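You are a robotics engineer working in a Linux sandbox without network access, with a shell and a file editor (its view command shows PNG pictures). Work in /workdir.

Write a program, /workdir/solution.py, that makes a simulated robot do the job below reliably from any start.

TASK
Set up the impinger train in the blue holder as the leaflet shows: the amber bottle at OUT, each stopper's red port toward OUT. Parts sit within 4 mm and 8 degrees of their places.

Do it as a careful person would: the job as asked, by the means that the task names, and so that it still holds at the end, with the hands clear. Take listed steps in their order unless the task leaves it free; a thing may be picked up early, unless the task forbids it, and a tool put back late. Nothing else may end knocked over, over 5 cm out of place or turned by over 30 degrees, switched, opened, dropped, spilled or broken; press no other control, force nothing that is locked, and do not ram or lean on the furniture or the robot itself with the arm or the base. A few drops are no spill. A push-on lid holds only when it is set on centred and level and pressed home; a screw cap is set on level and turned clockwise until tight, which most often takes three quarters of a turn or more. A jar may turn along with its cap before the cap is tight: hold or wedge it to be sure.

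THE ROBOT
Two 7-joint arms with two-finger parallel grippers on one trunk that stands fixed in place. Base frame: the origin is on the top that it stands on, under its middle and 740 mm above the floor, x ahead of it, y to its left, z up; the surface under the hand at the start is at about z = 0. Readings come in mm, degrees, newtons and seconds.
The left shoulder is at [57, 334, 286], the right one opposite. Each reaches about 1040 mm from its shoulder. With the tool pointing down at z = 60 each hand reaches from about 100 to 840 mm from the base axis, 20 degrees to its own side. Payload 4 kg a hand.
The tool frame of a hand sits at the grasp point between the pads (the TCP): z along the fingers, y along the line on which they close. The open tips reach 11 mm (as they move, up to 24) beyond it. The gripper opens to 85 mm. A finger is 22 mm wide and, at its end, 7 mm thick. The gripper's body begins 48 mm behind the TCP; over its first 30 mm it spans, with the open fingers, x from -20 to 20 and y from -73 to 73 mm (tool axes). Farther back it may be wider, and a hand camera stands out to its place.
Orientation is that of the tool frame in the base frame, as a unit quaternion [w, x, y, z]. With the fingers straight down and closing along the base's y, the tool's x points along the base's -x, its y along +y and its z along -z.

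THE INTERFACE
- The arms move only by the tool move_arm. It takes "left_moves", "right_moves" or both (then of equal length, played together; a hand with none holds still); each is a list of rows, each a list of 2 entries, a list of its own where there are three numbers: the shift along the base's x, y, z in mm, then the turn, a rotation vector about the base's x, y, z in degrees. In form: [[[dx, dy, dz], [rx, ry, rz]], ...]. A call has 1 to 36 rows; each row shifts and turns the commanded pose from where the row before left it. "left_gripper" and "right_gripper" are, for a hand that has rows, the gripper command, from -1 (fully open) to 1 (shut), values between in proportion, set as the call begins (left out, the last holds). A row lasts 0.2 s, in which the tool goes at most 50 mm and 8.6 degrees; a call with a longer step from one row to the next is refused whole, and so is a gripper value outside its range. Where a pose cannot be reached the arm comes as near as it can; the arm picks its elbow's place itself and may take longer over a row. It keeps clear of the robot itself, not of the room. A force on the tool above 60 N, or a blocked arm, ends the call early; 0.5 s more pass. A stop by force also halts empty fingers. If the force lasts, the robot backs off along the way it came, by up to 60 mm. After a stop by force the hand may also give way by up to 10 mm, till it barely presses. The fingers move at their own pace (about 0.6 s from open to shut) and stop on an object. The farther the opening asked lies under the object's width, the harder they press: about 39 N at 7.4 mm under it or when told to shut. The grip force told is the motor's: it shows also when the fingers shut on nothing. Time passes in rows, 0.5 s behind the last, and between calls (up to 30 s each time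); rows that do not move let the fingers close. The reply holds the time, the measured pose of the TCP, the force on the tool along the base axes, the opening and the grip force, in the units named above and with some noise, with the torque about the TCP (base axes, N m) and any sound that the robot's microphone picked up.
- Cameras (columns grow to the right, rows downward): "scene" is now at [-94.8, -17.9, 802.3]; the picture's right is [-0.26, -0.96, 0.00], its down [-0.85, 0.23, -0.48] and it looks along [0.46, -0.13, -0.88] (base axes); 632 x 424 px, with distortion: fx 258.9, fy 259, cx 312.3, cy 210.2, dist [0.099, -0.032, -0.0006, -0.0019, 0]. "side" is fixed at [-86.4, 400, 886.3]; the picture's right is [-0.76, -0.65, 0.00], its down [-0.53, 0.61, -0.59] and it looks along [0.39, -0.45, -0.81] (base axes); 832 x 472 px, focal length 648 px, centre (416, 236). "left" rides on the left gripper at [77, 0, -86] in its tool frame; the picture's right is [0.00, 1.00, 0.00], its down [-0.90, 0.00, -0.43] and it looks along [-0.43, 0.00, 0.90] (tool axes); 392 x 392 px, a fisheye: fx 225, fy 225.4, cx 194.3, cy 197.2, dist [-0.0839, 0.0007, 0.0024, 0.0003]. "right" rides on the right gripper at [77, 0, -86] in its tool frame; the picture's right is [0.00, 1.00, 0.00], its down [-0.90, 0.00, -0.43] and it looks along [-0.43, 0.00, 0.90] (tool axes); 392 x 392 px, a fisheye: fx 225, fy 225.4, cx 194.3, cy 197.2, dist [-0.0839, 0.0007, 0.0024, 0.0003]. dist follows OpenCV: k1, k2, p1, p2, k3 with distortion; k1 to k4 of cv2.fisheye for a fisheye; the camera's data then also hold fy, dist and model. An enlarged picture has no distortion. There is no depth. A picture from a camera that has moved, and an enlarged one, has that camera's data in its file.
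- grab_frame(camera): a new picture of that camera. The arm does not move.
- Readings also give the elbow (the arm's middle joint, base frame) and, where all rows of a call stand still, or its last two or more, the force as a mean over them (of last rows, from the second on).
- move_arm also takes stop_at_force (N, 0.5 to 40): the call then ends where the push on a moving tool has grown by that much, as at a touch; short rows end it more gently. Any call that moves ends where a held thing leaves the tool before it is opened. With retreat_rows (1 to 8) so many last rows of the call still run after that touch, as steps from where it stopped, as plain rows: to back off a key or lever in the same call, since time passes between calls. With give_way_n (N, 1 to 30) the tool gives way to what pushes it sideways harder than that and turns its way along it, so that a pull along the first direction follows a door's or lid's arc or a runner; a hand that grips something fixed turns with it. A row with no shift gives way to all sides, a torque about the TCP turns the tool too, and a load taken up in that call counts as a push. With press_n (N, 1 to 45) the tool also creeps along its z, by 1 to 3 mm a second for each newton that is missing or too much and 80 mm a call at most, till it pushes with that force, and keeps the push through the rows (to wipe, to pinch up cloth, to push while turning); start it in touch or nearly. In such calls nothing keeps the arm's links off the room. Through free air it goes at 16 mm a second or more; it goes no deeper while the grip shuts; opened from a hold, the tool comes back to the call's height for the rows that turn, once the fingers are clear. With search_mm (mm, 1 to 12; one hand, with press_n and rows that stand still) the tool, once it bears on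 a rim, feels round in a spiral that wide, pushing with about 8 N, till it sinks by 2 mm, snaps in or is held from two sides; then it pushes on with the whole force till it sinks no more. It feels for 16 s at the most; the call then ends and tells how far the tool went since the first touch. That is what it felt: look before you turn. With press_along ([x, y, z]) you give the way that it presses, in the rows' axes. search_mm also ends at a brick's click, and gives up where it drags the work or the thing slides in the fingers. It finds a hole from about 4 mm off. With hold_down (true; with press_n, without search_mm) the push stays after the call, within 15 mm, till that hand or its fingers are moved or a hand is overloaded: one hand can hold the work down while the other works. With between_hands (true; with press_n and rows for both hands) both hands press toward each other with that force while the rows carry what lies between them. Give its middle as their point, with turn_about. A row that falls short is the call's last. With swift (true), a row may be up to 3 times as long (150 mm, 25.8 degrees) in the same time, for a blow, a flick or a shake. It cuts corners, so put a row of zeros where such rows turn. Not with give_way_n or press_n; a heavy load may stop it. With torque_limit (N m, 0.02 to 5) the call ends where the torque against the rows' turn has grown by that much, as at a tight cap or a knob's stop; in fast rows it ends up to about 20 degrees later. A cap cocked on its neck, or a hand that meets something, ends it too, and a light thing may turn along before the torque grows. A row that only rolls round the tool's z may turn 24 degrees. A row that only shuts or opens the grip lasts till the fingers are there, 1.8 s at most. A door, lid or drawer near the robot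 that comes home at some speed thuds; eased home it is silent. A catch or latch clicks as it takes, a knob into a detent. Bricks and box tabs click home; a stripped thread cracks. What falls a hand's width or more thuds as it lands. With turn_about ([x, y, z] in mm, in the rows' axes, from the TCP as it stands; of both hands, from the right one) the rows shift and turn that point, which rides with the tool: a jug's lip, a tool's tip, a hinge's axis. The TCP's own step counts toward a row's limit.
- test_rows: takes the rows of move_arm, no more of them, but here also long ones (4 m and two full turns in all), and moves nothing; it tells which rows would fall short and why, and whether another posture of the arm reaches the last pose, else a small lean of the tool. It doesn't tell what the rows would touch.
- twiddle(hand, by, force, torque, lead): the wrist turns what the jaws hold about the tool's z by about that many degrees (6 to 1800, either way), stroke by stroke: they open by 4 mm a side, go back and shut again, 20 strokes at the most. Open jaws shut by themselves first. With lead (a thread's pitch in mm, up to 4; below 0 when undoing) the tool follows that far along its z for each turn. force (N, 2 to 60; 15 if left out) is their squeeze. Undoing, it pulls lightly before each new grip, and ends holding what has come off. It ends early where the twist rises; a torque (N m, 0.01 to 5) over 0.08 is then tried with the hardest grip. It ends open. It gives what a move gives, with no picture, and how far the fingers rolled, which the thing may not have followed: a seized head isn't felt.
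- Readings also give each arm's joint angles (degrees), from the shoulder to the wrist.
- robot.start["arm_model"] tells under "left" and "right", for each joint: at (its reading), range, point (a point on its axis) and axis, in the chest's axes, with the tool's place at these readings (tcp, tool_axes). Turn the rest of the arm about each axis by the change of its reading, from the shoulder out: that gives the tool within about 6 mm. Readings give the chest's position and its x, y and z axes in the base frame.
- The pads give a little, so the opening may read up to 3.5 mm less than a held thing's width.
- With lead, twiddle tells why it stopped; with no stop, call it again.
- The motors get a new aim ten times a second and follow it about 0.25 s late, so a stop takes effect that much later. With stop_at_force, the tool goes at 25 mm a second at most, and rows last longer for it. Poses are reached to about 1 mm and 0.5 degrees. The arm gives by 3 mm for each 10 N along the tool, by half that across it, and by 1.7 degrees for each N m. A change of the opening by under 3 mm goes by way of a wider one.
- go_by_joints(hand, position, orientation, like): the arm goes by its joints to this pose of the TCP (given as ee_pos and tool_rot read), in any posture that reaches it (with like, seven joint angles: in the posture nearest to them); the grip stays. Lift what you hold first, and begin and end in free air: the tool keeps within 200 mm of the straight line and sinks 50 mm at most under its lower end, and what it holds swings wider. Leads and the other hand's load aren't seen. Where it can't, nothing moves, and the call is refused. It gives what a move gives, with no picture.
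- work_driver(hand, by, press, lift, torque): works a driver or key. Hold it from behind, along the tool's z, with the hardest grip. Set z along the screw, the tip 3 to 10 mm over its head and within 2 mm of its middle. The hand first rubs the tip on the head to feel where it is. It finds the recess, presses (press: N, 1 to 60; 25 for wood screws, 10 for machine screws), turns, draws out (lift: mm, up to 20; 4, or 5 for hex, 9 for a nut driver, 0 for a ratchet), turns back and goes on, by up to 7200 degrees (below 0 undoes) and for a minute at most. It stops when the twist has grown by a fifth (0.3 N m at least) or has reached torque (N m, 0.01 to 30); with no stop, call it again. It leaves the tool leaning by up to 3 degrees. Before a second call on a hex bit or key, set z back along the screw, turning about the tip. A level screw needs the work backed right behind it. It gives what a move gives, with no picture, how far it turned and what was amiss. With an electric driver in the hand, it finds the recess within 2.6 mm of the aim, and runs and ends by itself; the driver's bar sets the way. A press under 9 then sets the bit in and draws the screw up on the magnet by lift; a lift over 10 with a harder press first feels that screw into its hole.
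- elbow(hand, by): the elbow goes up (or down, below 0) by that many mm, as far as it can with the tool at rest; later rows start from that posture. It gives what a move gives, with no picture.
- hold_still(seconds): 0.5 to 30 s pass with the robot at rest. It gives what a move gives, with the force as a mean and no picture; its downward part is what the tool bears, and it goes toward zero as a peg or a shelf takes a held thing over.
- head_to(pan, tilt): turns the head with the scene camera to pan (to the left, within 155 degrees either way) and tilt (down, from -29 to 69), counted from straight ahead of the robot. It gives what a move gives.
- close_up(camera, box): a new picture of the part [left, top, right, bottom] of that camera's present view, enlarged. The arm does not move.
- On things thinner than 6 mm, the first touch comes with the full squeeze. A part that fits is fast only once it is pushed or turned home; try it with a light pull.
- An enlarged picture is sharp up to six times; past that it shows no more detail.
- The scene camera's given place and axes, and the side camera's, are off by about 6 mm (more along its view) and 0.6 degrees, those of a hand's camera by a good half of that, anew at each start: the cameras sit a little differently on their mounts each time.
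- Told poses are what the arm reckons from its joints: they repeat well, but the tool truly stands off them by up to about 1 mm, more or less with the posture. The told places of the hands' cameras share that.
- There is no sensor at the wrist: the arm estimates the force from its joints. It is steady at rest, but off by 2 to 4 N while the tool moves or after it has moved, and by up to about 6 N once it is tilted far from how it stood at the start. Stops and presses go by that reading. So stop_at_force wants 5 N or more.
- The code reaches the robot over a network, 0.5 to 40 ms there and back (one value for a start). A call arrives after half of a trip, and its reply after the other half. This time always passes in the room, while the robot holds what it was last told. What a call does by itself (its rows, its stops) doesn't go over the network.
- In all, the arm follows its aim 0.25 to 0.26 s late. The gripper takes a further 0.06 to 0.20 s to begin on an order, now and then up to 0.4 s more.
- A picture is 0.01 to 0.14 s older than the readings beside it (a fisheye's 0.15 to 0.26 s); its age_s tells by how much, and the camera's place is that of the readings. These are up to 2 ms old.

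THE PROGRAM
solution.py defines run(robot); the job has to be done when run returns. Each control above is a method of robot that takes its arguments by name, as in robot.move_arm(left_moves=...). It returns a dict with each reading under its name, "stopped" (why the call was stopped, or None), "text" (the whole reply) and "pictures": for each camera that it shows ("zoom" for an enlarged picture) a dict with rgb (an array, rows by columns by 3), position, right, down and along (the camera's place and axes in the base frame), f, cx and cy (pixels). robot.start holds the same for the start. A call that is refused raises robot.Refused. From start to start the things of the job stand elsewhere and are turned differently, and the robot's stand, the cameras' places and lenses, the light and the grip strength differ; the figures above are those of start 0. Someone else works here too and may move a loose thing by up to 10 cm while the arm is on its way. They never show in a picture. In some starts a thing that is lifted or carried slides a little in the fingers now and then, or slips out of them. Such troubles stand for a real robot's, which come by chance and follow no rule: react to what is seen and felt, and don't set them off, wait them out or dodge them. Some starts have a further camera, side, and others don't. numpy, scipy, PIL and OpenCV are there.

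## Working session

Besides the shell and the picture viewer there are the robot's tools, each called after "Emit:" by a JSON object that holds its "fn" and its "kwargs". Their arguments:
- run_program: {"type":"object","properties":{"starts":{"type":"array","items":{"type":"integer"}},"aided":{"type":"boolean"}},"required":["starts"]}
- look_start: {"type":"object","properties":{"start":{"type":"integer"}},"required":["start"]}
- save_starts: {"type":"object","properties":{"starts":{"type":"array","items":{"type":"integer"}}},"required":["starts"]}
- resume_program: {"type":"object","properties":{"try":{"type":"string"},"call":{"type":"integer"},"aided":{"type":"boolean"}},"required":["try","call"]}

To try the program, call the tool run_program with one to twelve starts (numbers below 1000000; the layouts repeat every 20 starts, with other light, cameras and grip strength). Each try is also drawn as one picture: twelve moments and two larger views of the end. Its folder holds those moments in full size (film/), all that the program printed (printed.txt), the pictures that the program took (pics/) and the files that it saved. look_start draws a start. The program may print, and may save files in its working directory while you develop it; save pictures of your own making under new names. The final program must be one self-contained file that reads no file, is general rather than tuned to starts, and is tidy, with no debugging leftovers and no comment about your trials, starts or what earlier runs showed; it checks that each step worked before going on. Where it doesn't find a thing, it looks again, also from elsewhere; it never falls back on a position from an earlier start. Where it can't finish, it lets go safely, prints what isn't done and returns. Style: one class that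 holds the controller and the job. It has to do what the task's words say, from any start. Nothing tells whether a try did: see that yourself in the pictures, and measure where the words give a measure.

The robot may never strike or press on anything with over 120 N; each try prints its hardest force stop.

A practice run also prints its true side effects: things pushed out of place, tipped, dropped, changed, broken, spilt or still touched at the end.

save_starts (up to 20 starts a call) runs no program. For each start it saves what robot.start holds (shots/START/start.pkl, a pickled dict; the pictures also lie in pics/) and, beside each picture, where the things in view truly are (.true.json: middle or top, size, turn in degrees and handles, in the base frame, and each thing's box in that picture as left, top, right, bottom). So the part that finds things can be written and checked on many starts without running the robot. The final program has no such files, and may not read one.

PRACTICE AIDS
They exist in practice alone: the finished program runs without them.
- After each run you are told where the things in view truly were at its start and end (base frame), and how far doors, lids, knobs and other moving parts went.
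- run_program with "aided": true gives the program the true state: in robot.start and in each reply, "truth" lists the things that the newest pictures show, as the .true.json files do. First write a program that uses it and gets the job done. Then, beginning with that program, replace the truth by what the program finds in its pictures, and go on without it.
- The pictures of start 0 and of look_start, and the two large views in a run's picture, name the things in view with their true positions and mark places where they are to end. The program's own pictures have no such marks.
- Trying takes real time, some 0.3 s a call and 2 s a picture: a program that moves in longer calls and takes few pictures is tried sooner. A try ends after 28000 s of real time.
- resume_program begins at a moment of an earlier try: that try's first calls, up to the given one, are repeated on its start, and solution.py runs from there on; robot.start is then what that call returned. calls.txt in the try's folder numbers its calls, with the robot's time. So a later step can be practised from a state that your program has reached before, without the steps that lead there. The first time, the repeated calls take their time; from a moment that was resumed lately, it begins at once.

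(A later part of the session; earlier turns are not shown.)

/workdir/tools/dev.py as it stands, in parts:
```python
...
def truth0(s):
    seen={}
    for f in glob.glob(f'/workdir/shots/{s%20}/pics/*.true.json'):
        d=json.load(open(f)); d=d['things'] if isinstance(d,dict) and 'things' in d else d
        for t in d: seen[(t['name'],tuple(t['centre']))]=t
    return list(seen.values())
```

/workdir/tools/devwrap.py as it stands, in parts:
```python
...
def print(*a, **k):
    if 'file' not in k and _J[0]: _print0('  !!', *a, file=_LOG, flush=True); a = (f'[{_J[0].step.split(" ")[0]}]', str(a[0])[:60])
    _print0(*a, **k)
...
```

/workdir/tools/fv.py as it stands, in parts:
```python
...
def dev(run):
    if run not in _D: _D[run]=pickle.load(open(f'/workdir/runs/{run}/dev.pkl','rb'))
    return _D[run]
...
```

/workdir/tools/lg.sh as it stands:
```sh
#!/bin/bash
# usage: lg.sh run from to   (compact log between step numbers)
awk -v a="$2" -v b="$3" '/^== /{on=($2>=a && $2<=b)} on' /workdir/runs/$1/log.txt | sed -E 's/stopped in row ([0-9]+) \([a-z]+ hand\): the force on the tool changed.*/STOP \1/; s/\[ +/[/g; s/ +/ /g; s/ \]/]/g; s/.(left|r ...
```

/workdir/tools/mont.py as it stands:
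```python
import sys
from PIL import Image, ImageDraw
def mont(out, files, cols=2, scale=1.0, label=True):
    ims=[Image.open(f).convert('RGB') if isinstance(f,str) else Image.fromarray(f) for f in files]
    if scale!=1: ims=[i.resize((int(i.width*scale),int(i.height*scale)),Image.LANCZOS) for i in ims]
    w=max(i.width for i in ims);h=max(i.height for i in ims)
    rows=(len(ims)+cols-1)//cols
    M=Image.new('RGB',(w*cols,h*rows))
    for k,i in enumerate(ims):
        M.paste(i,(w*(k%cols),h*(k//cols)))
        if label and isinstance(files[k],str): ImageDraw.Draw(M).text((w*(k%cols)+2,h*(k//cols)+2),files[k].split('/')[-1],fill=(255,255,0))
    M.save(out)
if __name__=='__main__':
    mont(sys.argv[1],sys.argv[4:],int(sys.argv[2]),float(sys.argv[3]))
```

```bash
cd /workdir && tools/lg.sh 009_start14 16 16 | cut -c1-200 | head -150
```

```text
== 16 fill hose barb try 1 real 1447 cpu 122
331 t765 l 22 [34.4 578.2 216.6] -> [299.7 620.1 419.2] F [-0.7 -0.9 0.2] w 30.0 0.1 
332 t769 r 17 [81.4 440.7 -180.5] {g-0.41} -> [380.4 -178.4 240.4] F [0 -0.7 0] w 59.5 0.1 
 note #333 hose_L(391,-219):39
 take hose barb [391.5 -219.1 7] right cost 237 lean 37/53 w 16
334 t773 r 14 [-6.5 13.2 -182.8] {g0.29} -> [374.2 -166 57.2] F [0.8 -1.3 0.6] w 29.5 0.1 
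 fit #335 grip hose barb s 0.41 d [-0.2 -0.5 0] r [0 0 -1.2] c [384.3 -197.6 7] yaw -163.4 tilt 90.0
 !! the hose barb is not where it was
336 t774 r 3 [0 0 0] {g0.12} -> [374.2 -166.1 57.2] F [0.5 -1.5 0.8] w 37.6 0.0 
337 t777 r 12 [0 0 130] -> [374 -165.9 187.1] F [-1 0.1 -1.3] w 37.6 0.0 
== 16 fill hose barb try 2 real 1464 cpu 123
338 t779 r 8 [4.8 -14 52.6] {g-0.41} -> [379.3 -179.9 240.2] F [-0.6 -1 0.4] w 60.8 0.0 
 note #339 hose_L(391,-219):39
 take hose barb [391.3 -218.7 7] right cost 254 lean 37/53 w 16
340 t783 r 14 [-4.9 14.6 -182.7] {g0.29} -> [373.9 -165.5 57.3] F [0.4 -0.4 1.7] w 29.5 0.0 
 fit #341 grip hose barb s 0.42 d [-0.2 -0.8 0] r [0 0 -1.1] c [384.1 -197.5 7] yaw -163.4 tilt 90.0
 !! the hose barb is not where it was
342 t784 r 3 [0 0 0] {g0.12} -> [373.9 -165.5 57.3] F [-0.1 -0.3 1.7] w 37.6 0.2 
343 t787 r 12 [0 0 130] -> [373.9 -164.8 186.9] F [0.7 0.2 -0.1] w 37.6 0.1 
== 16 fill hose barb try 3 real 1475 cpu 123
344 t790 r 8 [4.8 -14.6 52.7] {g-0.41} -> [379 -179.8 240] F [-0.6 0 -0.2] w 60.8 0.1 
 note #345 hose_L(391,-219):41
 take hose barb [391.2 -219.2 7] right cost 266 lean 37/53 w 16
346 t793 r 14 [-4.4 14.1 -182.7] {g0.29} -> [374.8 -166.2 57.1] F [-0.1 -0.2 0.7] w 29.5 0.1 
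 fit #347 grip hose barb s 0.41 d [-0.4 -0.1 0] r [0 0 -0.8] c [383.9 -197.3 7] yaw -163.4 tilt 90.0
 !! the hose barb is not where it was
348 t795 r 3 [0 0 0] {g0.12} -> [374.8 -166.2 57.1] F [-0.1 -0.1 0.4] w 37.6 0.1 
349 t798 r 12 [0 0 130] -> [374.4 -165.3 186.6] F [0.9 -0.2 -0.6] w 37.6 0.0 
== 16 fill hose barb try 4 real 1486 cpu 124
350 t800 r 8 [4.1 -13.8 52.8] {g-0.41} -> [379.4 -179.8 240.3] F [-0.7 -1.7 1.1] w 60.8 0.0 
 note #351 hose_L(391,-220):43
 take hose barb [390.9 -219.7 7] right cost 296 lean 37/53 w 16
352 t804 r 14 [-4.6 13.5 -182.8] {g0.29} -> [373.9 -166.8 56.5] F [0.2 -2.6 2.1] w 29.5 0.1 
 fit #353 grip hose barb s 0.41 d [0.2 0.3 0] r [0 0 -0.5] c [384.3 -197.4 7] yaw -163.3 tilt 90.0
 !! the hose barb is not where it was
354 t805 r 3 [0 0 0] {g0.12} -> [374 -166.3 56.7] F [0.1 -2.6 1.7] w 37.6 0.0 
355 t808 r 12 [0 0 130] -> [374.3 -166.3 186.7] F [0.3 -1.7 -0.5] w 37.6 0.0 
== 16 fill hose barb try 5 real 1496 cpu 124
356 t810 r 8 [4.8 -13.3 53] {g-0.41} -> [379.1 -179.4 239.5] F [-0.8 -0.2 0.8] w 60.8 0.1 
 note #357 hose_L(391,-219):42
 take hose barb [391.2 -219 7] right cost 334 lean 37/53 w 16
358 t814 r 14 [-4.9 14 -182.5] {g0.29} -> [374.4 -165.6 57.5] F [0.4 1.8 0.2] w 29.5 0.0 
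 fit #359 grip hose barb s 0.41 d [0 -0.4 0] r [0 0 -1.1] c [384.3 -197.4 7] yaw -163.5 tilt 90.0
 !! the hose barb is not where it was
360 t815 r 3 [0 0 0] {g0.12} -> [374.4 -165.6 57.5] F [0.5 1.4 0] w 37.6 0.0 
361 t818 r 12 [0 0 130] -> [374.2 -165.8 187.1] F [0.5 -0.2 1.2] w 37.6 0.0 
== 16 fill hose barb try 6 real 1507 cpu 125
362 t821 r 8 [4.7 -14.1 52.5] {g-0.41} -> [379.1 -179.2 240.1] F [-0.5 1.3 0] w 60.8 0.1 
 note #363 hose_L(391,-219):41
 take hose barb [391.2 -219.4 7] right cost 359 lean 37/53 w 16
364 t824 r 14 [-4.6 13.7 -182.7] {g0.29} -> [374.6 -165.7 57] F [-0.2 0 0.7] w 29.5 0.0 
 fit #365 grip hose barb s 0.41 d [-0.1 0 0] r [0 0 -1] c [384.2 -197.4 7] yaw -163.5 tilt 90.0
 !! the hose barb is not where it was
366 t826 r 3 [0 0 0] {g0.12} -> [374.5 -165.7 57] F [-0.8 -0.6 1.3] w 37.6 0.1 
367 t829 r 12 [0 0 130] -> [374.2 -165.2 186.8] F [0.6 -0.8 -0.3] w 37.6 0.1 
== 16 fill hose barb try 7 real 1517 cpu 125
368 t831 r 8 [4.6 -14.1 52.8] {g-0.41} -> [379.1 -179.9 239.5] F [0 -1 1.4] w 60.4 0.1 
 note #369 hose_L(391,-219):42
 take hose barb [391.3 -219.2 7] right cost 304 lean 37/53 w 16
370 t834 r 14 [-4.8 14 -182.5] {g0.29} -> [373.9 -165.8 56.3] F [-0.2 -0.9 0.6] w 29.5 0.1 
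 fit #371 grip hose barb s 0.42 d [0 0.1 0] r [0 0 -1.2] c [384.3 -197.2 7] yaw -163.4 tilt 90.0
372 t838 r 12 [7.6 -22.8 -31.7] {saf9} -> [382.1 -188.1 25.7] F [-0.9 0.1 1.1] w 29.5 0.1 
 fit #373 grip hose barb s 0.43 d [0 0.2 0] r [0 0 -0.3] c [384.3 -197 7] yaw -163.7 tilt 90.0
374 t839 r 4 [0 0 0] {g0.84} -> [382.1 -187.9 26.2] F [-0.1 0.1 3] w 15.6 33.0 
375 t841 r 6 [0 0 40] -> [382.1 -188.3 65.5] F [-0.9 -1.2 -0.6] w 15.6 32.7 
376 t846 r 24 [-129.4 50.5 135.7] -> [252.5 -137.3 200.8] F [1.6 -3.1 2] w 15.6 32.6 
 fit #377 check_grip hose barb s 0.42 d [0.9 0.6 0] r [0.6 -0.6 2.2] c [241.9 -120.1 191.5] yaw 152.2 tilt 1.0
 fit #377 check_grip* hose barb s 0.50 d [10.3 0.6 0] r [0.1 -2.1 0.6] c [237.2 -112.1 191.5] yaw 150.7 tilt 2.2
 !! the hose barb slid in the fingers
378 t849 r 8 [0 0 68.8] -> [252.2 -137.5 269.6] F [0.6 -2.2 -0.7] w 15.6 33.3 
== 16 fill hose barb try 8 real 1541 cpu 126
379 t851 r 4 [5.7 -8.3 -57.5] -> [257.5 -145.7 211.8] F [1 -2.2 1.3] w 15.6 32.8 
 fit #380 check_grip hose barb s 0.49 d [1.9 0 0.2] r [0.2 0.4 0.6] c [241.7 -119 201.5] yaw 150.9 tilt 0.6
 fit #380 check_grip* hose barb s 0.52 d [0.6 0 0.3] r [0.2 0.2 0.4] c [242.3 -120.2 201.6] yaw 150.7 tilt 0.4
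 fit #380 aim fitted s 0.65 d [0.3 -2.3 0] r [0 0 -0.2] c [264.2 -152.4 114] err [-1.8 0.6 0] yaw -91.7/-92.0 tilt 0.0/0
381 t856 r 23 [21.7 -42.1 -40.2] {saf9} -> [280 -187.1 171.9] F [1 -2.3 0.8] w 15.6 32.6 
 fit #382 check_grip hose barb s 0.49 d [-1.8 -0.2 -0.2] r [0.8 -0.5 4.3] c [265.7 -161.5 161.9] yaw 154.2 tilt 1.1
 fit #382 check_grip* hose barb s 0.55 d [-2.6 0.5 -0.2] r [-0.3 0 0.2] c [265.4 -162.5 161.9] yaw 150.1 tilt 0.3
 !! the hose barb slid in the fingers
383 t860 r 10 [0 0 98] -> [280.1 -187.8 269.7] F [1.3 -2.7 -0.1] w 15.6 31.9 
== 16 fill hose barb try 9 real 1556 cpu 128
384 t861 r 5 [-23.9 41.4 -67.5] -> [255.6 -146.1 202.1] F [1.5 -1.3 1.3] w 15.6 32.5 
 fit #385 check_grip hose barb s 0.58 d [-1.2 0.2 -0.3] r [-0.8 0.1 3.8] c [243.6 -120.7 191.4] yaw 153.8 tilt 0.9
 fit #385 check_grip* hose barb s 0.55 d [0.5 0.2 -0.4] r [-0.8 1 3.5] c [242.9 -119.1 191.3] yaw 153.5 tilt 1.4
 !! the hose barb slid in the fingers
386 t864 r 8 [0 0 67.7] -> [255.8 -145.9 269.7] F [1.3 -2.2 0.7] w 15.6 32.7 
== 16 fill hose barb try 10 real 1563 cpu 128
387 t865 r 4 [1.8 1.9 -57.4] -> [257.8 -143.8 212.4] F [0.5 -2.2 0.3] w 15.6 32.7 
 fit #388 check_grip hose barb s 0.57 d [-1.4 0 0.1] r [-0.2 1.2 1.5] c [247.8 -119 202] yaw 151.5 tilt 1.1
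 fit #388 check_grip* hose barb s 0.61 d [-9.7 0 1] r [-0.1 7 2.1] c [250.7 -126.5 202.8] yaw 152.3 tilt 6.9
 fit #388 aim fitted s 0.65 d [0.2 0.8 0] r [0 0 0.2] c [265 -152.6 114] err [-1 0.4 0] yaw -91.5/-92.0 tilt 0.0/0
389 t871 r 22 [16.8 -42.2 -40.7] {saf9} -> [274.5 -187 171.8] F [1.1 -1.1 1.7] w 15.6 32.5 
 fit #390 check_grip hose barb s 0.61 d [-1.1 0.1 0.1] r [-0.1 0.5 1.2] c [265.3 -162.9 161.9] yaw 151.2 tilt 0.8
 fit #390 check_grip* hose barb s 0.67 d [-7.7 0.2 0.6] r [0 5 2.4] c [267.3 -169 162.4] yaw 152.5 tilt 5.3
 fit #390 aim fitted s 0.63 d [-1.3 -0.8 0] r [0 0 0.3] c [264.2 -151.3 114] err [-1.8 1.7 0] yaw -91.2/-92.0 tilt 0.0/0
391 t874 r 24 [-1.5 2.3 -31.8] {saf12} -> [273.4 -184.5 167.4] F [0.4 -1.4 3.2] w 15.6 32.7 STOP 10
 !! the hose barb does not go in
392 t877 r 10 [0 0 102.6] -> [272.8 -184.6 269.9] F [1 -2.3 -0.7] w 15.6 32.7 
== 16 fill hose barb try 11 real 1583 cpu 130
393 t878 r 5 [-15 43.9 -58.4] -> [257.4 -139.9 211.4] F [2.1 -2.2 1.6] w 15.6 32.7 
 fit #394 check_grip hose barb s 0.59 d [-1.6 0 -0.1] r [0 0.2 -0.2] c [249.3 -117.1 201.6] yaw 149.7 tilt 0.5
 fit #394 check_grip* hose barb s 0.62 d [-3.2 0 0.1] r [0.1 5.9 0.3] c [249.7 -118.5 201.9] yaw 150.5 tilt 6.2
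 fit #394 aim fitted s 0.66 d [1.3 0.3 0] r [0 0 -0.7] c [264.6 -152.6 114] err [-1.4 0.4 0] yaw -91.9/-92.0 tilt 0.0/0
395 t884 r 22 [14.9 -43.6 -39.9] {saf9} -> [273 -183.2 171.6] F [1.8 -2 2.2] w 15.6 32.6 
 fit #396 check_grip hose barb s 0.63 d [2.5 0.3 0.1] r [0.2 0.3 0.3] c [263.6 -158 162] yaw 150.4 tilt 0.4
 fit #396 aim fitted s 0.61 d [-0.8 -0.4 0] r [0 0 0.5] c [264.2 -151.9 114] err [-1.8 1.1 0] yaw -91.4/-92.0 tilt 0.0/0
397 t887 r 23 [0.5 -1.9 -31.7] {saf12} -> [274.1 -185.5 167.2] F [0.5 -2.9 2.8] w 15.6 33.0 STOP 9
398 t904 r 3 [0 0 0] {'press_n': 15, 'search_mm': 4} -> [274.7 -186.1 166.9] F [-1.4 -3.8 9.2] w 15.6 33.2 the right tool went since the first touch: [1.0, -0.7, -0.2]
 !! the hose barb does not go in
399 t906 r 10 [0 0 102.9] -> [275.9 -186.2 267.4] F [0.6 -2.2 0.4] w 15.6 32.8 
== 16 fill hose barb try 12 real 1685 cpu 131
400 t908 r 5 [-17.4 44.1 -56] -> [257.8 -142.4 211.6] F [-0.1 -2.6 2.1] w 15.6 32.9 
 fit #401 check_grip hose barb s 0.60 d [-1.9 -0.1 0] r [-0.5 0.4 -0.2] c [249.2 -118.9 202.2] yaw 150.0 tilt 0.6
 fit #401 check_grip* hose barb s 0.66 d [-4.7 -0.1 0.5] r [-0.4 3.7 0.5] c [250 -121.5 202.7] yaw 150.8 tilt 3.7
 fit #401 aim fitted s 0.65 d [-0.4 -1.1 0] r [0 0 -0.6] c [263.2 -151.4 114] err [-0.8 0.6 0] yaw -92.0/-93.0 tilt 0.0/0
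402 t914 r 22 [13.6 -41.3 -40.3] {saf9} -> [271.2 -184 171] F [1 -2.4 2] w 15.6 32.9 
 fit #403 check_grip hose barb s 0.59 d [-2.1 0 -0.1] r [0 0 0.3] c [263.3 -162.4 161.7] yaw 150.3 tilt 0.2
 fit #403 check_grip* hose barb s 0.65 d [-5.9 0 0.5] r [0.2 3.1 1.1] c [264.3 -165.9 162.3] yaw 151.1 tilt 3.4
 fit #403 aim fitted s 0.60 d [-1.4 -0.4 0] r [0 0 0.4] c [262.7 -150 114] err [-1.3 2 0] yaw -91.6/-93.0 tilt 0.0/0
404 t917 r 24 [-1.1 3.5 -31.4] {saf12} -> [270.3 -180.7 167.1] F [1.2 -3.1 3.5] w 15.6 32.2 STOP 10
405 t922 r 3 [0 0 0] {'press_n': 15, 'search_mm': 5} -> [269.5 -178.8 154] F [0.7 -2.7 2.8] w 15.6 32.1 stopped in row 3 (right hand): it sank and bears again, or is held from two sides; the commanded
406 t924 r 3 [0 0 0] {g0.44} -> [269.4 -178.8 154] F [0.6 -2.6 1.2] w 23.6 0.1 
407 t926 r 7 [10.2 -31.3 22.7] -> [279.9 -210.1 176.4] F [0.2 -2.3 0.4] w 23.6 0.1 
 fit #408 shows_seated hose barb s 0.57 d [-1.4 1.6 0] r [0 0 0.9] c [261.4 -156.9 145] yaw 151.2 tilt 0.0
409 t931 r 23 [-23.8 218.2 50.4] {g-1.0} -> [254.9 8.5 226.6] F [-0.4 -1.4 2.4] w 85.2 0.0 
```

```bash
cd /workdir && python3 tools/fv.py 009_start14 369 371 373 377 380 382 390 408 && cp tmp/a.png tmp/a1.png && python3 tools/fv.py raw 009_start14 369 371 373 377 380 382 390 408 && cp tmp/a.png tmp/a2.png; grep -n "hose\|barb" runs/009_start14/log.txt | head -12 | cut -c1-260; python3 - <<'E'
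exec(open('/workdir/tools/dev.py').read())
for s in range(20):
    print(s,[(t['name'],t['centre'],t.get('size'),t.get('tilt'),t.get('yaw')) for t in truth0(s) if 'barb' in t['name']])
E
```

```text
17:   note #34 hose_L(390,-220):36
19:   note #36 inlet(326,-183):73 glass(314,-422):51 hose_L(391,-220):39
25:   note #42 stopp(342,-22):78 clear(295,83):57 hose_L(389,-221):43
43:MAP stopp(224,-493):64 glass(175,-383):63 stopp(309,-488):61 inlet(326,-183):73 glass(314,-422):51 clear(132,-75):58 glass(67,-107):49 hose_L(389,-221):43 clear(464,133):32 amber(290,212):85 stopp(432,132):83 stopp(344,-20):82 dip(316,311):69 clear(297,85):
179:   note #147 stopp(344,-20):77 inlet(328,-181):66 hose_L(391,-219):43
332:   note #263 glass(313,-421):66 glass(175,-381):59 hose_L(157,-405):36
408:   note #316 inlet(328,-182):80 hose_L(392,-219):48
428:== 16 fill hose barb try 1 real 1447 cpu 122
431:   note #333 hose_L(391,-219):39
432:  take hose barb [ 391.5 -219.1    7. ] right cost 237 lean 37/53 w 16
434:   fit #335 grip hose barb s 0.41 d [-0.2 -0.5 -0. ] r [-0.   0.  -1.2] c [ 384.3 -197.6    7. ] yaw -163.4 tilt 90.0
435:  !! the hose barb is not where it was
0 []
1 []
2 []
3 []
4 []
5 []
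6 []
7 []
8 []
9 []
10 []
11 []
12 []
13 []
14 []
15 []
16 []
17 []
18 []
19 []
```

View /workdir/tmp/a1.png

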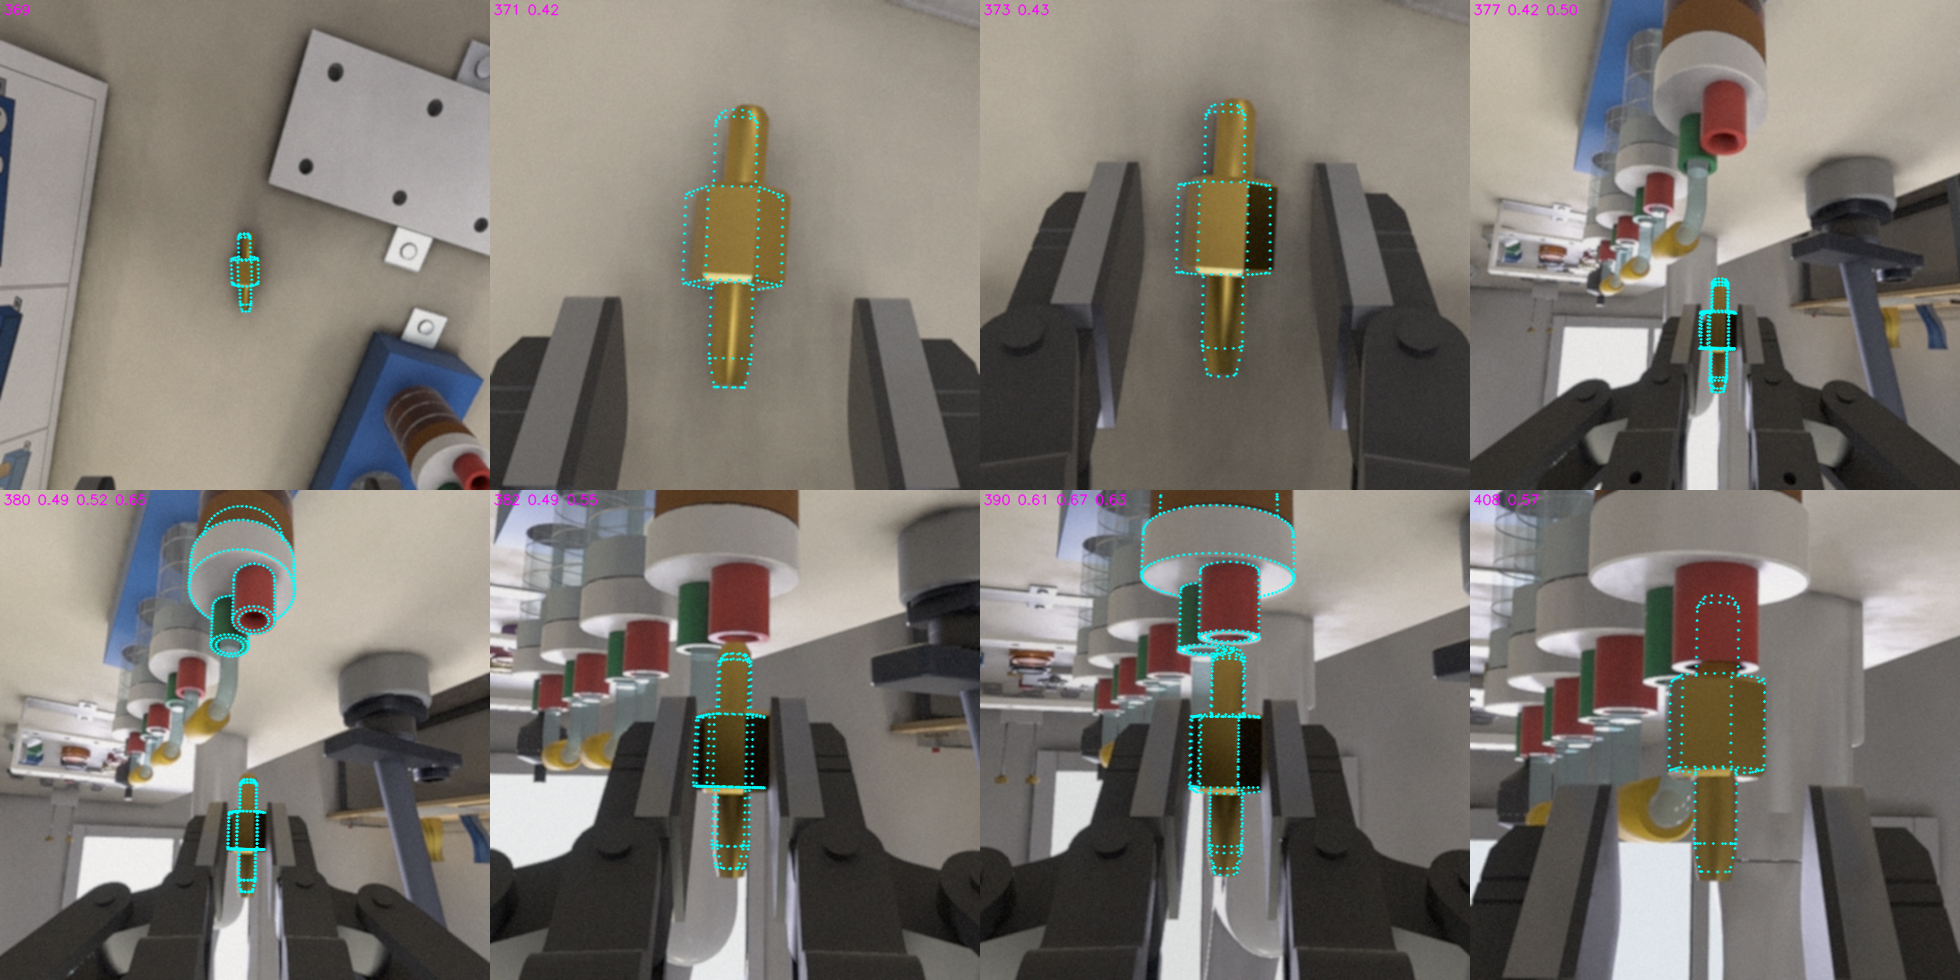

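View /workdir/tmp/a2.png

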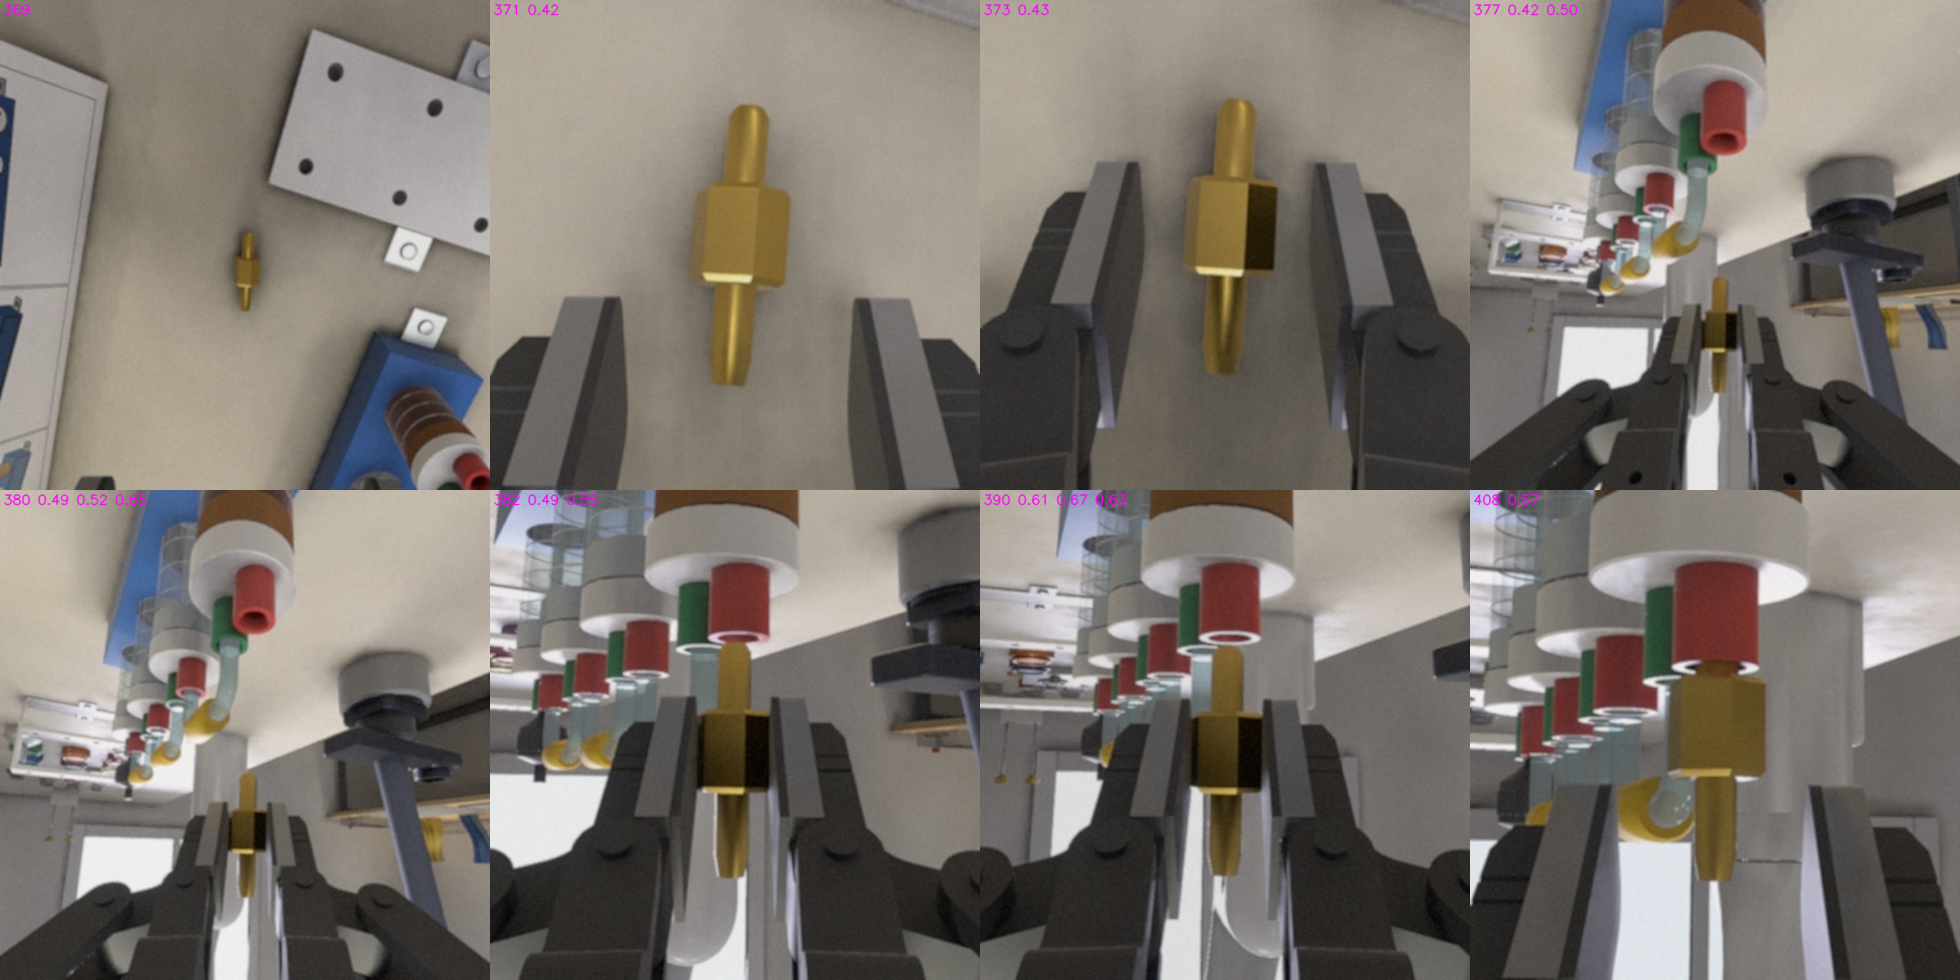

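```bash
cd /workdir && for r in runs/009_* runs/008_* runs/007_*; do echo "$r: $(awk '/^== /{on=($2==16)} on' $r/log.txt | grep -E "take hose|gripper': 0\.[6-9]" | sed -E 's/.*take hose barb (.*)/T \1/; s/.*\] w ([0-9.]+) ([0-9.]+).*/w \1 \2/' | tail -4 | tr '\n' '|' | cut -c1-250)"; done
```

```text
runs/009_start1: 
runs/009_start10: T [483.2 -39.9  -0. ] right cost 42 lean 0/0 w 14|w 15.7 38.5|
runs/009_start13: T [ 470.5 -179.    -0. ] left cost 48 lean 0/0 w 14|w 16.0 28.4|
runs/009_start14: T [ 391.2 -219.     7. ] right cost 334 lean 37/53 w 16|T [ 391.2 -219.4    7. ] right cost 359 lean 37/53 w 16|T [ 391.3 -219.2    7. ] right cost 304 lean 37/53 w 16|w 15.6 33.0|
runs/009_start15: T [ 389.9 -473.3   -0. ] right cost 40 lean 0/0 w 14|w 15.6 41.0|
runs/009_start16: T [342.3 173.2   7. ] left cost 728 lean 45/45 w 16|w 15.6 16.1|T [424.8  10.9   0. ] left cost 41 lean 0/0 w 14|w 16.0 18.8|
runs/009_start18: 
runs/009_start19: T [ 469.7 -166.8    0. ] right cost 43 lean 0/0 w 14|w 16.0 32.5|
runs/009_start3: T [ 469.2 -623.3    7. ] right cost 815 lean 20/70 w 16|w 15.5 34.9|T [ 143.2 -734.7    7. ] right cost 205 lean 37/53 w 16|w 15.5 32.3|
runs/009_start4: T [ 447.4 -166.2   -0. ] left cost 42 lean 0/0 w 14|w 16.1 33.7|
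runs/009_start5: 
runs/009_start8: 
runs/008_start0: 
runs/008_start19: 
runs/008_start2: 
runs/008_start20: 
runs/008_start3: T [ 468.  -623.3    7. ] None cost inf None|T [ 467.4 -623.5    7. ] None cost inf None|T [ 468.1 -623.5    7. ] None cost inf None|T [ 468.1 -623.4    7. ] None cost inf None|
runs/008_start5: 
runs/008_start6: 
runs/008_start7: 
runs/007_start0: 
runs/007_start6: 
```

```bash
cd /workdir && tools/lg.sh 009_start3 16 16 | cut -c1-170 | head -48; tools/lg.sh 009_start16 16 16 | cut -c1-170 | grep -E "fit|!!|==|take|note"
```

```text
== 16 fill hose barb try 1 real 1433 cpu 108
335 t761 r 17 [193 -303.4 36.8] {g-0.41} -> [508.9 -613.3 239.9] F [0.2 1.3 1.8] w 60.1 0.1 
 note #336 hose_L(469,-623):61
 take hose barb [469.2 -623.3 7] right cost 815 lean 20/70 w 16
337 t763 r 7 [0.1 -0.4 -175.9] {g0.29} -> [509.1 -613.8 63.3] F [-0.5 1.6 1.9] w 30.0 0.1 
 fit #338 grip hose barb s 0.62 d [-0.4 -0.5 0] r [0 0 -0.3] c [491.1 -618.2 7] yaw 103.6 tilt 90.0
339 t766 r 13 [-13.6 -3.6 -37.4] {saf9} -> [495.9 -617.3 26.5] F [1 -0.5 3] w 30.0 0.0 
 fit #340 grip hose barb s 0.58 d [1.3 0.6 0] r [0 0 0.5] c [492.4 -617.7 7] yaw 104.0 tilt 90.0
341 t767 r 2 [1.2 0.7 -0.1] {saf9} -> [496.3 -617.1 26.4] F [-0.4 -0.9 4.3] w 30.0 0.0 
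342 t769 r 4 [0 0 0] {g0.84} -> [497.3 -616.2 27] F [1.2 0.9 4.9] w 15.5 34.9 
343 t771 r 6 [0 0 40] -> [496.6 -616.2 66.2] F [-1 1.6 -0.1] w 15.5 34.9 
 set down [429.7 -547.9 7] up [-0.3 -1 0]
344 t780 r 36 [-73.4 39.9 104.1] -> [423 -577.2 169.2] F [0.1 -0.1 1.4] w 15.5 35.1 
345 t782 r 10 [-1.4 1.6 -113.6] -> [421.1 -574.8 55.9] F [0.6 0.6 1.8] w 15.5 35.1 
 fit #346 check_grip hose barb s 0.55 d [-1.2 -0.7 0] r [0.1 -2.8 -1.4] c [421.8 -569.6 37.2] yaw -20.5 tilt 87.5
 fit #346 check_grip* hose barb s 0.56 d [-0.2 -0.7 0.4] r [0.2 -4.1 -1] c [421.7 -569.9 36.2] yaw -22.9 tilt 86.2
 !! the hose barb slid in the fingers
347 t785 r 12 [0 0 130] -> [421.5 -575.2 186.6] F [-0.7 0.1 1.5] w 15.5 34.7 
== 16 fill hose barb try 2 real 1468 cpu 110
 set down [143.7 -734.9 7] up [1 0.2 0]
348 t794 r 36 [-249.8 -152.5 -63.4] -> [171.6 -726.8 123.7] F [0.8 0.6 1.7] w 15.5 34.3 
349 t796 r 5 [0 0 -67.6] -> [171.5 -727.3 56.6] F [0.8 0.7 1.3] w 15.5 35.0 
 fit #350 check_grip hose barb s 0.64 d [1.5 0.8 -0.4] r [0.3 -1.3 0.2] c [165.2 -728.3 36.7] yaw 101.3 tilt 88.6
351 t798 r 9 [1.2 -0.7 -25.2] {saf9} -> [173.2 -728 31.3] F [0.5 0.7 2] w 15.5 34.6 
352 t800 r 12 [0 0 -12] {saf6} -> [173.4 -728 27.2] F [0.6 1.4 2.9] w 15.5 34.7 STOP 8
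353 t802 r 3 [0 0 0] {g0.45} -> [173.4 -727.9 27.1] F [-0.2 1.2 2] w 23.7 0.0 
354 t804 r 7 [15.8 3.2 36.6] -> [189.6 -724.8 63.6] F [0.2 0 1] w 23.7 0.0 
== 16 fill hose barb try 3 real 1488 cpu 111
355 t806 r 7 [-4.7 0.2 176.3] {g-0.41} -> [184.4 -724.3 240.1] F [1.5 -0.2 1.4] w 60.3 0.0 
 note #356 hose_L(143,-735):55
 take hose barb [143.2 -734.7 7] right cost 205 lean 37/53 w 16
357 t809 r 14 [12.9 3.9 -182.8] {g0.29} -> [196.6 -720.4 56.8] F [1.5 1.7 2.3] w 30.4 0.1 
 fit #358 grip hose barb s 0.61 d [-0.3 -0.1 0] r [0 0 0.1] c [165.1 -729 7] yaw 104.6 tilt 90.0
359 t812 r 12 [-23.3 -6.2 -31.8] {saf9} -> [173.8 -727.1 25.7] F [1.4 1.6 1.8] w 30.4 0.0 
 fit #360 grip hose barb s 0.60 d [0.3 -0.3 0] r [0 0 -0.1] c [165.4 -729.4 7] yaw 104.5 tilt 90.0
361 t814 r 4 [0 0 0] {g0.84} -> [174.1 -726.8 26.4] F [0.8 1.9 4.3] w 15.5 32.3 
362 t816 r 6 [0 0 40] -> [174.3 -726.8 65] F [0.2 0 0.8] w 15.5 32.3 
363 t821 r 26 [153.8 238.3 135.6] -> [328 -488.6 200.5] F [-0.7 0.2 2.6] w 15.5 32.0 
 fit #364 check_grip hose barb s 0.63 d [-2.3 0.6 -0.1] r [-0.2 -1.6 -0.3] c [335.9 -473.5 191.3] yaw 90.0 tilt 1.4
 fit #364 aim fitted s 0.70 d [-1.1 0.9 0] r [0 0 -0.9] c [315.6 -502 114] err [-0.4 2 0] yaw -91.2/-91.0 tilt 0.0/0
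365 t826 r 19 [-19.9 -36.9 -29.3] {saf9} -> [307.7 -525.6 171.7] F [-0.4 0 0.8] w 15.5 32.1 
 fit #366 check_grip hose barb s 0.64 d [0.7 -0.2 0.2] r [0.1 -0.2 -1.4] c [316 -510.1 162.4] yaw 88.5 tilt 0.5
 fit #366 aim fitted s 0.61 d [-1.5 0.3 0] r [0 0 -1.3] c [316.1 -500.4 114] err [0.1 3.6 0] yaw -92.5/-91.0 tilt 0.0/0
367 t830 r 23 [0.5 0.9 -31.7] {saf12} -> [308 -525.7 155.7] F [0.7 -0.9 2.8] w 15.5 32.5 STOP 17
368 t831 r 3 [0 0 0] {g0.45} -> [308.7 -524.9 155.8] F [0.5 -0.5 1.9] w 23.7 0.1 
369 t833 r 7 [-14.7 -27.4 25.2] -> [293.9 -552.3 181] F [0.5 1.2 1] w 23.7 0.1 
 fit #370 shows_seated hose barb s 0.53 d [0.2 3.2 0] r [0 0 2.1] c [316.3 -505.7 145] yaw 92.2 tilt 0.0
371 t838 r 21 [0.7 226.5 46.1] {g-1.0} -> [294.7 -325.9 226.8] F [-0.1 -0.4 1.9] w 85.3 0.1 
== 16 fill hose barb try 1 real 1504 cpu 124
 note #344 hose(360,-35):56
 take hose barb [359.9 -34.8 0] left cost 166 lean 10/10 w 16
 fit #346 grip hose barb s 0.61 d [-0.4 -0.6 0] r [0 0 4.8] c [359.6 -35.4 23] yaw 36.4 tilt 0.0
 fit #348 grip hose barb s 0.56 d [0.1 0 0] r [0 0 0.8] c [359.6 -35.4 23] yaw 37.2 tilt 0.0
 fit #353 check_grip hose barb s 0.56 d [1.5 0.5 -0.1] r [0.1 0 0.6] c [338.3 -169.6 203.1] yaw -89.3 tilt 0.4
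 fit #353 check_grip* hose barb s 0.63 d [6.8 0.5 -5] r [0.1 5.1 -0.4] c [340.9 -165 198.1] yaw -90.2 tilt 5.4
 !! the hose barb slid in the fingers
== 16 fill hose barb try 2 real 1530 cpu 126
 fit #356 check_grip hose barb s 0.63 d [-0.1 0.1 0] r [0 0 0] c [337.7 -171 202] yaw -90.2 tilt 0.1
 fit #356 aim fitted s 0.70 d [-0.1 0.1 0] r [0 0 0.3] c [314.8 -202.6 114] err [-0.2 1.4 0] yaw -89.9/-90.0 tilt 0.0/0
 fit #358 check_grip hose barb s 0.59 d [-0.5 0.3 0] r [0 0.1 0] c [314.6 -211.1 162.3] yaw -90.2 tilt 0.0
 fit #358 check_grip* hose barb s 0.59 d [-0.6 0.3 0.1] r [0 -0.1 0] c [314.5 -211.3 162.4] yaw -90.2 tilt 0.2
 fit #358 aim fitted s 0.69 d [0.2 -0.3 0] r [0 0 -0.5] c [314.6 -202.9 114] err [-0.4 1.1 0] yaw -90.4/-90.0 tilt 0.0/0
 fit #362 shows_seated hose barb s 0.17 d [-3.9 -4 0] r [0 0 -2.2] c [310.7 -215.4 145] yaw -92.2 tilt 0.0
 fit #365 shows_seated hose barb s 0.28 d [4.4 0.9 0] r [0 0 -1.1] c [319 -210.4 145] yaw -91.0 tilt 0.0
 !! the hose barb does not show in its place
== 16 fill hose barb try 3 real 1574 cpu 127
 note #369 
 note #371 
 note #373 
 note #375 
 note #377 
 !! the arm was stopped: stopped in row 7 (right hand): the force on the tool passed its limit at 60 N (the readings are from after the stop); the commanded pose is now t
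== 16 fill hose barb try 4 real 1596 cpu 128
 note #382 
 note #384 
 note #386 
 note #388 
 note #390 
 note #392 
 note #394 
 note #396 
 note #398 
 note #400 
 note #402 
 note #404 
 note #407 
 note #409 hose_L(344,174):61
 note #411 hose_L(342,173):60
 take hose barb [342.3 173.2 7] left cost 728 lean 45/45 w 16
 fit #415 grip hose barb s 0.55 d [2.6 1.3 0] r [0 0 -0.5] c [328.1 158.8 7] yaw -47.6 tilt 90.0
 fit #417 grip hose barb s 0.53 d [0.9 1 0] r [0 0 -0.1] c [329 159.8 7] yaw -47.7 tilt 90.0
 fit #422 check_grip hose barb s 0.49 d [0.8 0.3 0] r [0 -0.2 0.4] c [424.7 11.9 52] yaw -89.5 tilt 0.2
 fit #422 check_grip* hose barb s 0.48 d [0.7 0.3 -1.5] r [0 -1.2 0.3] c [424.7 11.7 50.5] yaw -89.6 tilt 1.2
== 16 fill hose barb try 5 real 1707 cpu 132
 note #428 hose(425,11):51
 take hose barb [424.8 10.9 0] left cost 41 lean 0/0 w 14
 fit #430 grip hose barb s 0.62 d [0.1 0.4 0] r [0 0 -0.5] c [425 11.3 23] yaw 42.2 tilt 0.0
 fit #432 grip hose barb s 0.69 d [0.5 0.2 0] r [0 0 0.1] c [425.5 11.5 23] yaw 42.3 tilt 0.0
 fit #436 check_grip hose barb s 0.56 d [-0.5 0.1 0] r [0.4 0.1 0.5] c [314.7 -165.8 212] yaw 90.5 tilt 0.5
 fit #436 check_grip* hose barb s 0.56 d [-0.2 0.1 -0.4] r [0.4 0.3 0.6] c [314.7 -165.5 211.6] yaw 90.6 tilt 0.6
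 fit #436 aim fitted s 0.74 d [-0.1 0 0] r [0 0 2.5] c [314.2 -202.8 114] err [-0.8 1.2 0] yaw -88.0/-89.0 tilt 0.0/0
 fit #438 check_grip hose barb s 0.51 d [0.2 0 0] r [0.1 0.1 -0.4] c [314 -210.5 161.8] yaw 89.6 tilt 0.2
 fit #438 check_grip* hose barb s 0.52 d [1.1 0 -1.3] r [0.1 0.7 -0.3] c [314 -209.6 160.5] yaw 89.8 tilt 0.8
 fit #438 aim fitted s 0.71 d [-0.2 0.1 0] r [0 0 -0.9] c [314.4 -202.7 114] err [-0.6 1.3 0] yaw -88.9/-89.0 tilt 0.0/0
 fit #442 shows_seated hose barb s 0.62 d [0 -0.4 0] r [0 0 0.5] c [314.4 -211.6 145] yaw 90.4 tilt 0.0
```

```bash
cd /workdir && tools/lg.sh 009_start16 16 16 | cut -c1-190 | sed -n 1,42p; python3 tools/fv.py 009_start16 346 348 353 356 358 362 365 442 && cp tmp/a.png tmp/a1.png; tools/lg.sh 009_start3 36 36 | cut -c1-190 | head; python3 tools/fv.py 009_start3 346 364 366 370 $(tools/lg.sh 009_start3 36 36 | grep -o "#[0-9]*" | tr -d '#' | head -2)
```

```text
== 16 fill hose barb try 1 real 1504 cpu 124
343 t803 l 13 [-14.5 -15.6 42.7] {g-0.41} -> [301.1 -23.2 245.7] F [-0.2 2.7 -0.2] w 60.5 0.1 
 note #344 hose(360,-35):56
 take hose barb [359.9 -34.8 0] left cost 166 lean 10/10 w 16
345 t806 l 11 [68.9 -11.4 -165.5] {g0.29} -> [369.4 -34.1 80] F [-0.6 2.1 -1.5] w 30.4 0.1 
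 fit #346 grip hose barb s 0.61 d [-0.4 -0.6 0] r [0 0 4.8] c [359.6 -35.4 23] yaw 36.4 tilt 0.0
347 t810 l 13 [-7.1 -0.6 -39.4] {saf9} -> [362.3 -34.9 39.9] F [-0.5 0.7 -0.6] w 30.4 0.0 
 fit #348 grip hose barb s 0.56 d [0.1 0 0] r [0 0 0.8] c [359.6 -35.4 23] yaw 37.2 tilt 0.0
349 t811 l 2 [0.2 0 0.2] {saf9} -> [362.4 -35 40] F [-0.8 0.4 -0.8] w 30.4 0.0 
350 t812 l 4 [0 0 0] {g0.84} -> [362.4 -35 40] F [-0.7 0.4 -0.9] w 16.0 15.8 
351 t814 l 6 [0 0 40] -> [362.9 -35.3 80.1] F [-1.5 1.3 -1.2] w 16.0 16.6 
352 t819 l 24 [-26.3 -138.8 138.7] -> [336.6 -173.5 220.2] F [-1.6 2 -0.3] w 16.0 15.8 
 fit #353 check_grip hose barb s 0.56 d [1.5 0.5 -0.1] r [0.1 0 0.6] c [338.3 -169.6 203.1] yaw -89.3 tilt 0.4
 fit #353 check_grip* hose barb s 0.63 d [6.8 0.5 -5] r [0.1 5.1 -0.4] c [340.9 -165 198.1] yaw -90.2 tilt 5.4
 !! the hose barb slid in the fingers
354 t822 l 6 [0 0 50.6] -> [336.6 -173.3 270.1] F [-1.3 1.7 -0.8] w 16.0 16.3 
== 16 fill hose barb try 2 real 1530 cpu 126
355 t823 l 4 [-4.3 -7.9 -47] -> [332.4 -181.2 223] F [-0.5 1.2 1.4] w 16.0 16.1 
 fit #356 check_grip hose barb s 0.63 d [-0.1 0.1 0] r [0 0 0] c [337.7 -171 202] yaw -90.2 tilt 0.1
 fit #356 aim fitted s 0.70 d [-0.1 0.1 0] r [0 0 0.3] c [314.8 -202.6 114] err [-0.2 1.4 0] yaw -89.9/-90.0 tilt 0.0/0
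357 t828 l 22 [-22.7 -39.9 -40] {saf9} -> [309.8 -221.1 183.3] F [0.5 1.4 -1.2] w 16.0 15.9 
 fit #358 check_grip hose barb s 0.59 d [-0.5 0.3 0] r [0 0.1 0] c [314.6 -211.1 162.3] yaw -90.2 tilt 0.0
 fit #358 check_grip* hose barb s 0.59 d [-0.6 0.3 0.1] r [0 -0.1 0] c [314.5 -211.3 162.4] yaw -90.2 tilt 0.2
 fit #358 aim fitted s 0.69 d [0.2 -0.3 0] r [0 0 -0.5] c [314.6 -202.9 114] err [-0.4 1.1 0] yaw -90.4/-90.0 tilt 0.0/0
359 t834 l 23 [0.2 -0.1 -31.6] {saf12} -> [310.2 -221.5 166.3] F [-0.6 1.5 -0.5] w 15.6 15.3 STOP 21
360 t835 l 3 [0 0 0] {g0.44} -> [310.3 -221.6 166.4] F [-1.2 1.1 -0.2] w 23.8 0.1 heard: thud, thud
361 t837 l 7 [-5.4 -9.1 38.6] -> [304.3 -230.6 205] F [-0.6 2.6 -0.5] w 23.8 0.2 
 fit #362 shows_seated hose barb s 0.17 d [-3.9 -4 0] r [0 0 -2.2] c [310.7 -215.4 145] yaw -92.2 tilt 0.0
363 t844 l 30 [-4.6 850.6 215.1] -> [299.3 620.3 420.5] F [1 0.5 0.1] w 23.8 0.0 
364 t847 r 14 [-2.9 399.8 -183.1] {g-1.0} -> [296.2 -220.3 236.9] F [1.8 0.3 0.3] w 85.0 0.0 
 fit #365 shows_seated hose barb s 0.28 d [4.4 0.9 0] r [0 0 -1.1] c [319 -210.4 145] yaw -91.0 tilt 0.0
 !! the hose barb does not show in its place
366 t848 r 3 [0 0 0] {g-1.0} -> [296.4 -220.5 237] F [0.9 0.1 -0.2] w 85.0 0.1 
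367 t850 r 5 [0 0 33] -> [296.4 -220.1 270.1] F [0.7 0 -0.5] w 85.0 0.1 
== 16 fill hose barb try 3 real 1574 cpu 127
368 t851 r 4 [0.1 0.3 42] {g-1.0} -> [296.2 -219.3 311.9] F [0.2 0.2 0.5] w 85.0 0.0 
 note #369 
370 t855 r 18 [-236.4 -419.5 0] {g-1.0} -> [59.6 -639.2 312.3] F [2.1 -0.2 1.1] w 85.0 0.1 
 note #371 
372 t858 r 8 [204.2 -3.2 -0.1] {g-1.0} -> [264.2 -642 312.1] F [0.3 0.4 -0.3] w 85.0 0.1 
 note #373 
374 t860 r 8 [210 -4.7 0] {g-1.0} -> [474.4 -646.9 312.1] F [-0.8 0.2 0] w 85.0 0.0 
== 36 inspect hose barb try 3 real 1559 cpu 114
 fit #388 shows_seated hose barb s 0.32 d [0.5 -3.3 0] r [0 0 0.2] c [314.9 -514.5 145] yaw 92.4 tilt 0.0
389 t854 r 2 [-1.9 -5.3 9.9] {g-1.0} -> [298.5 -499.3 237] F [-0.2 0.3 1.6] w 85.3 0.0 
 fit #390 shows_seated hose barb s 0.30 d [-2.4 -2.1 0] r [0 0 -2.1] c [312 -513.3 145] yaw 90.1 tilt 0.0
 !! the hose barb does not show in its place
391 t856 r 3 [0 0 0] {g-1.0} -> [298.5 -499.2 236.8] F [-0.1 0.3 1.8] w 85.3 0.1 
392 t857 r 5 [0 0 33.1] -> [298.3 -498.9 270.2] F [0.1 0.9 1.6] w 85.3 0.0 
 !! going over the train again
```

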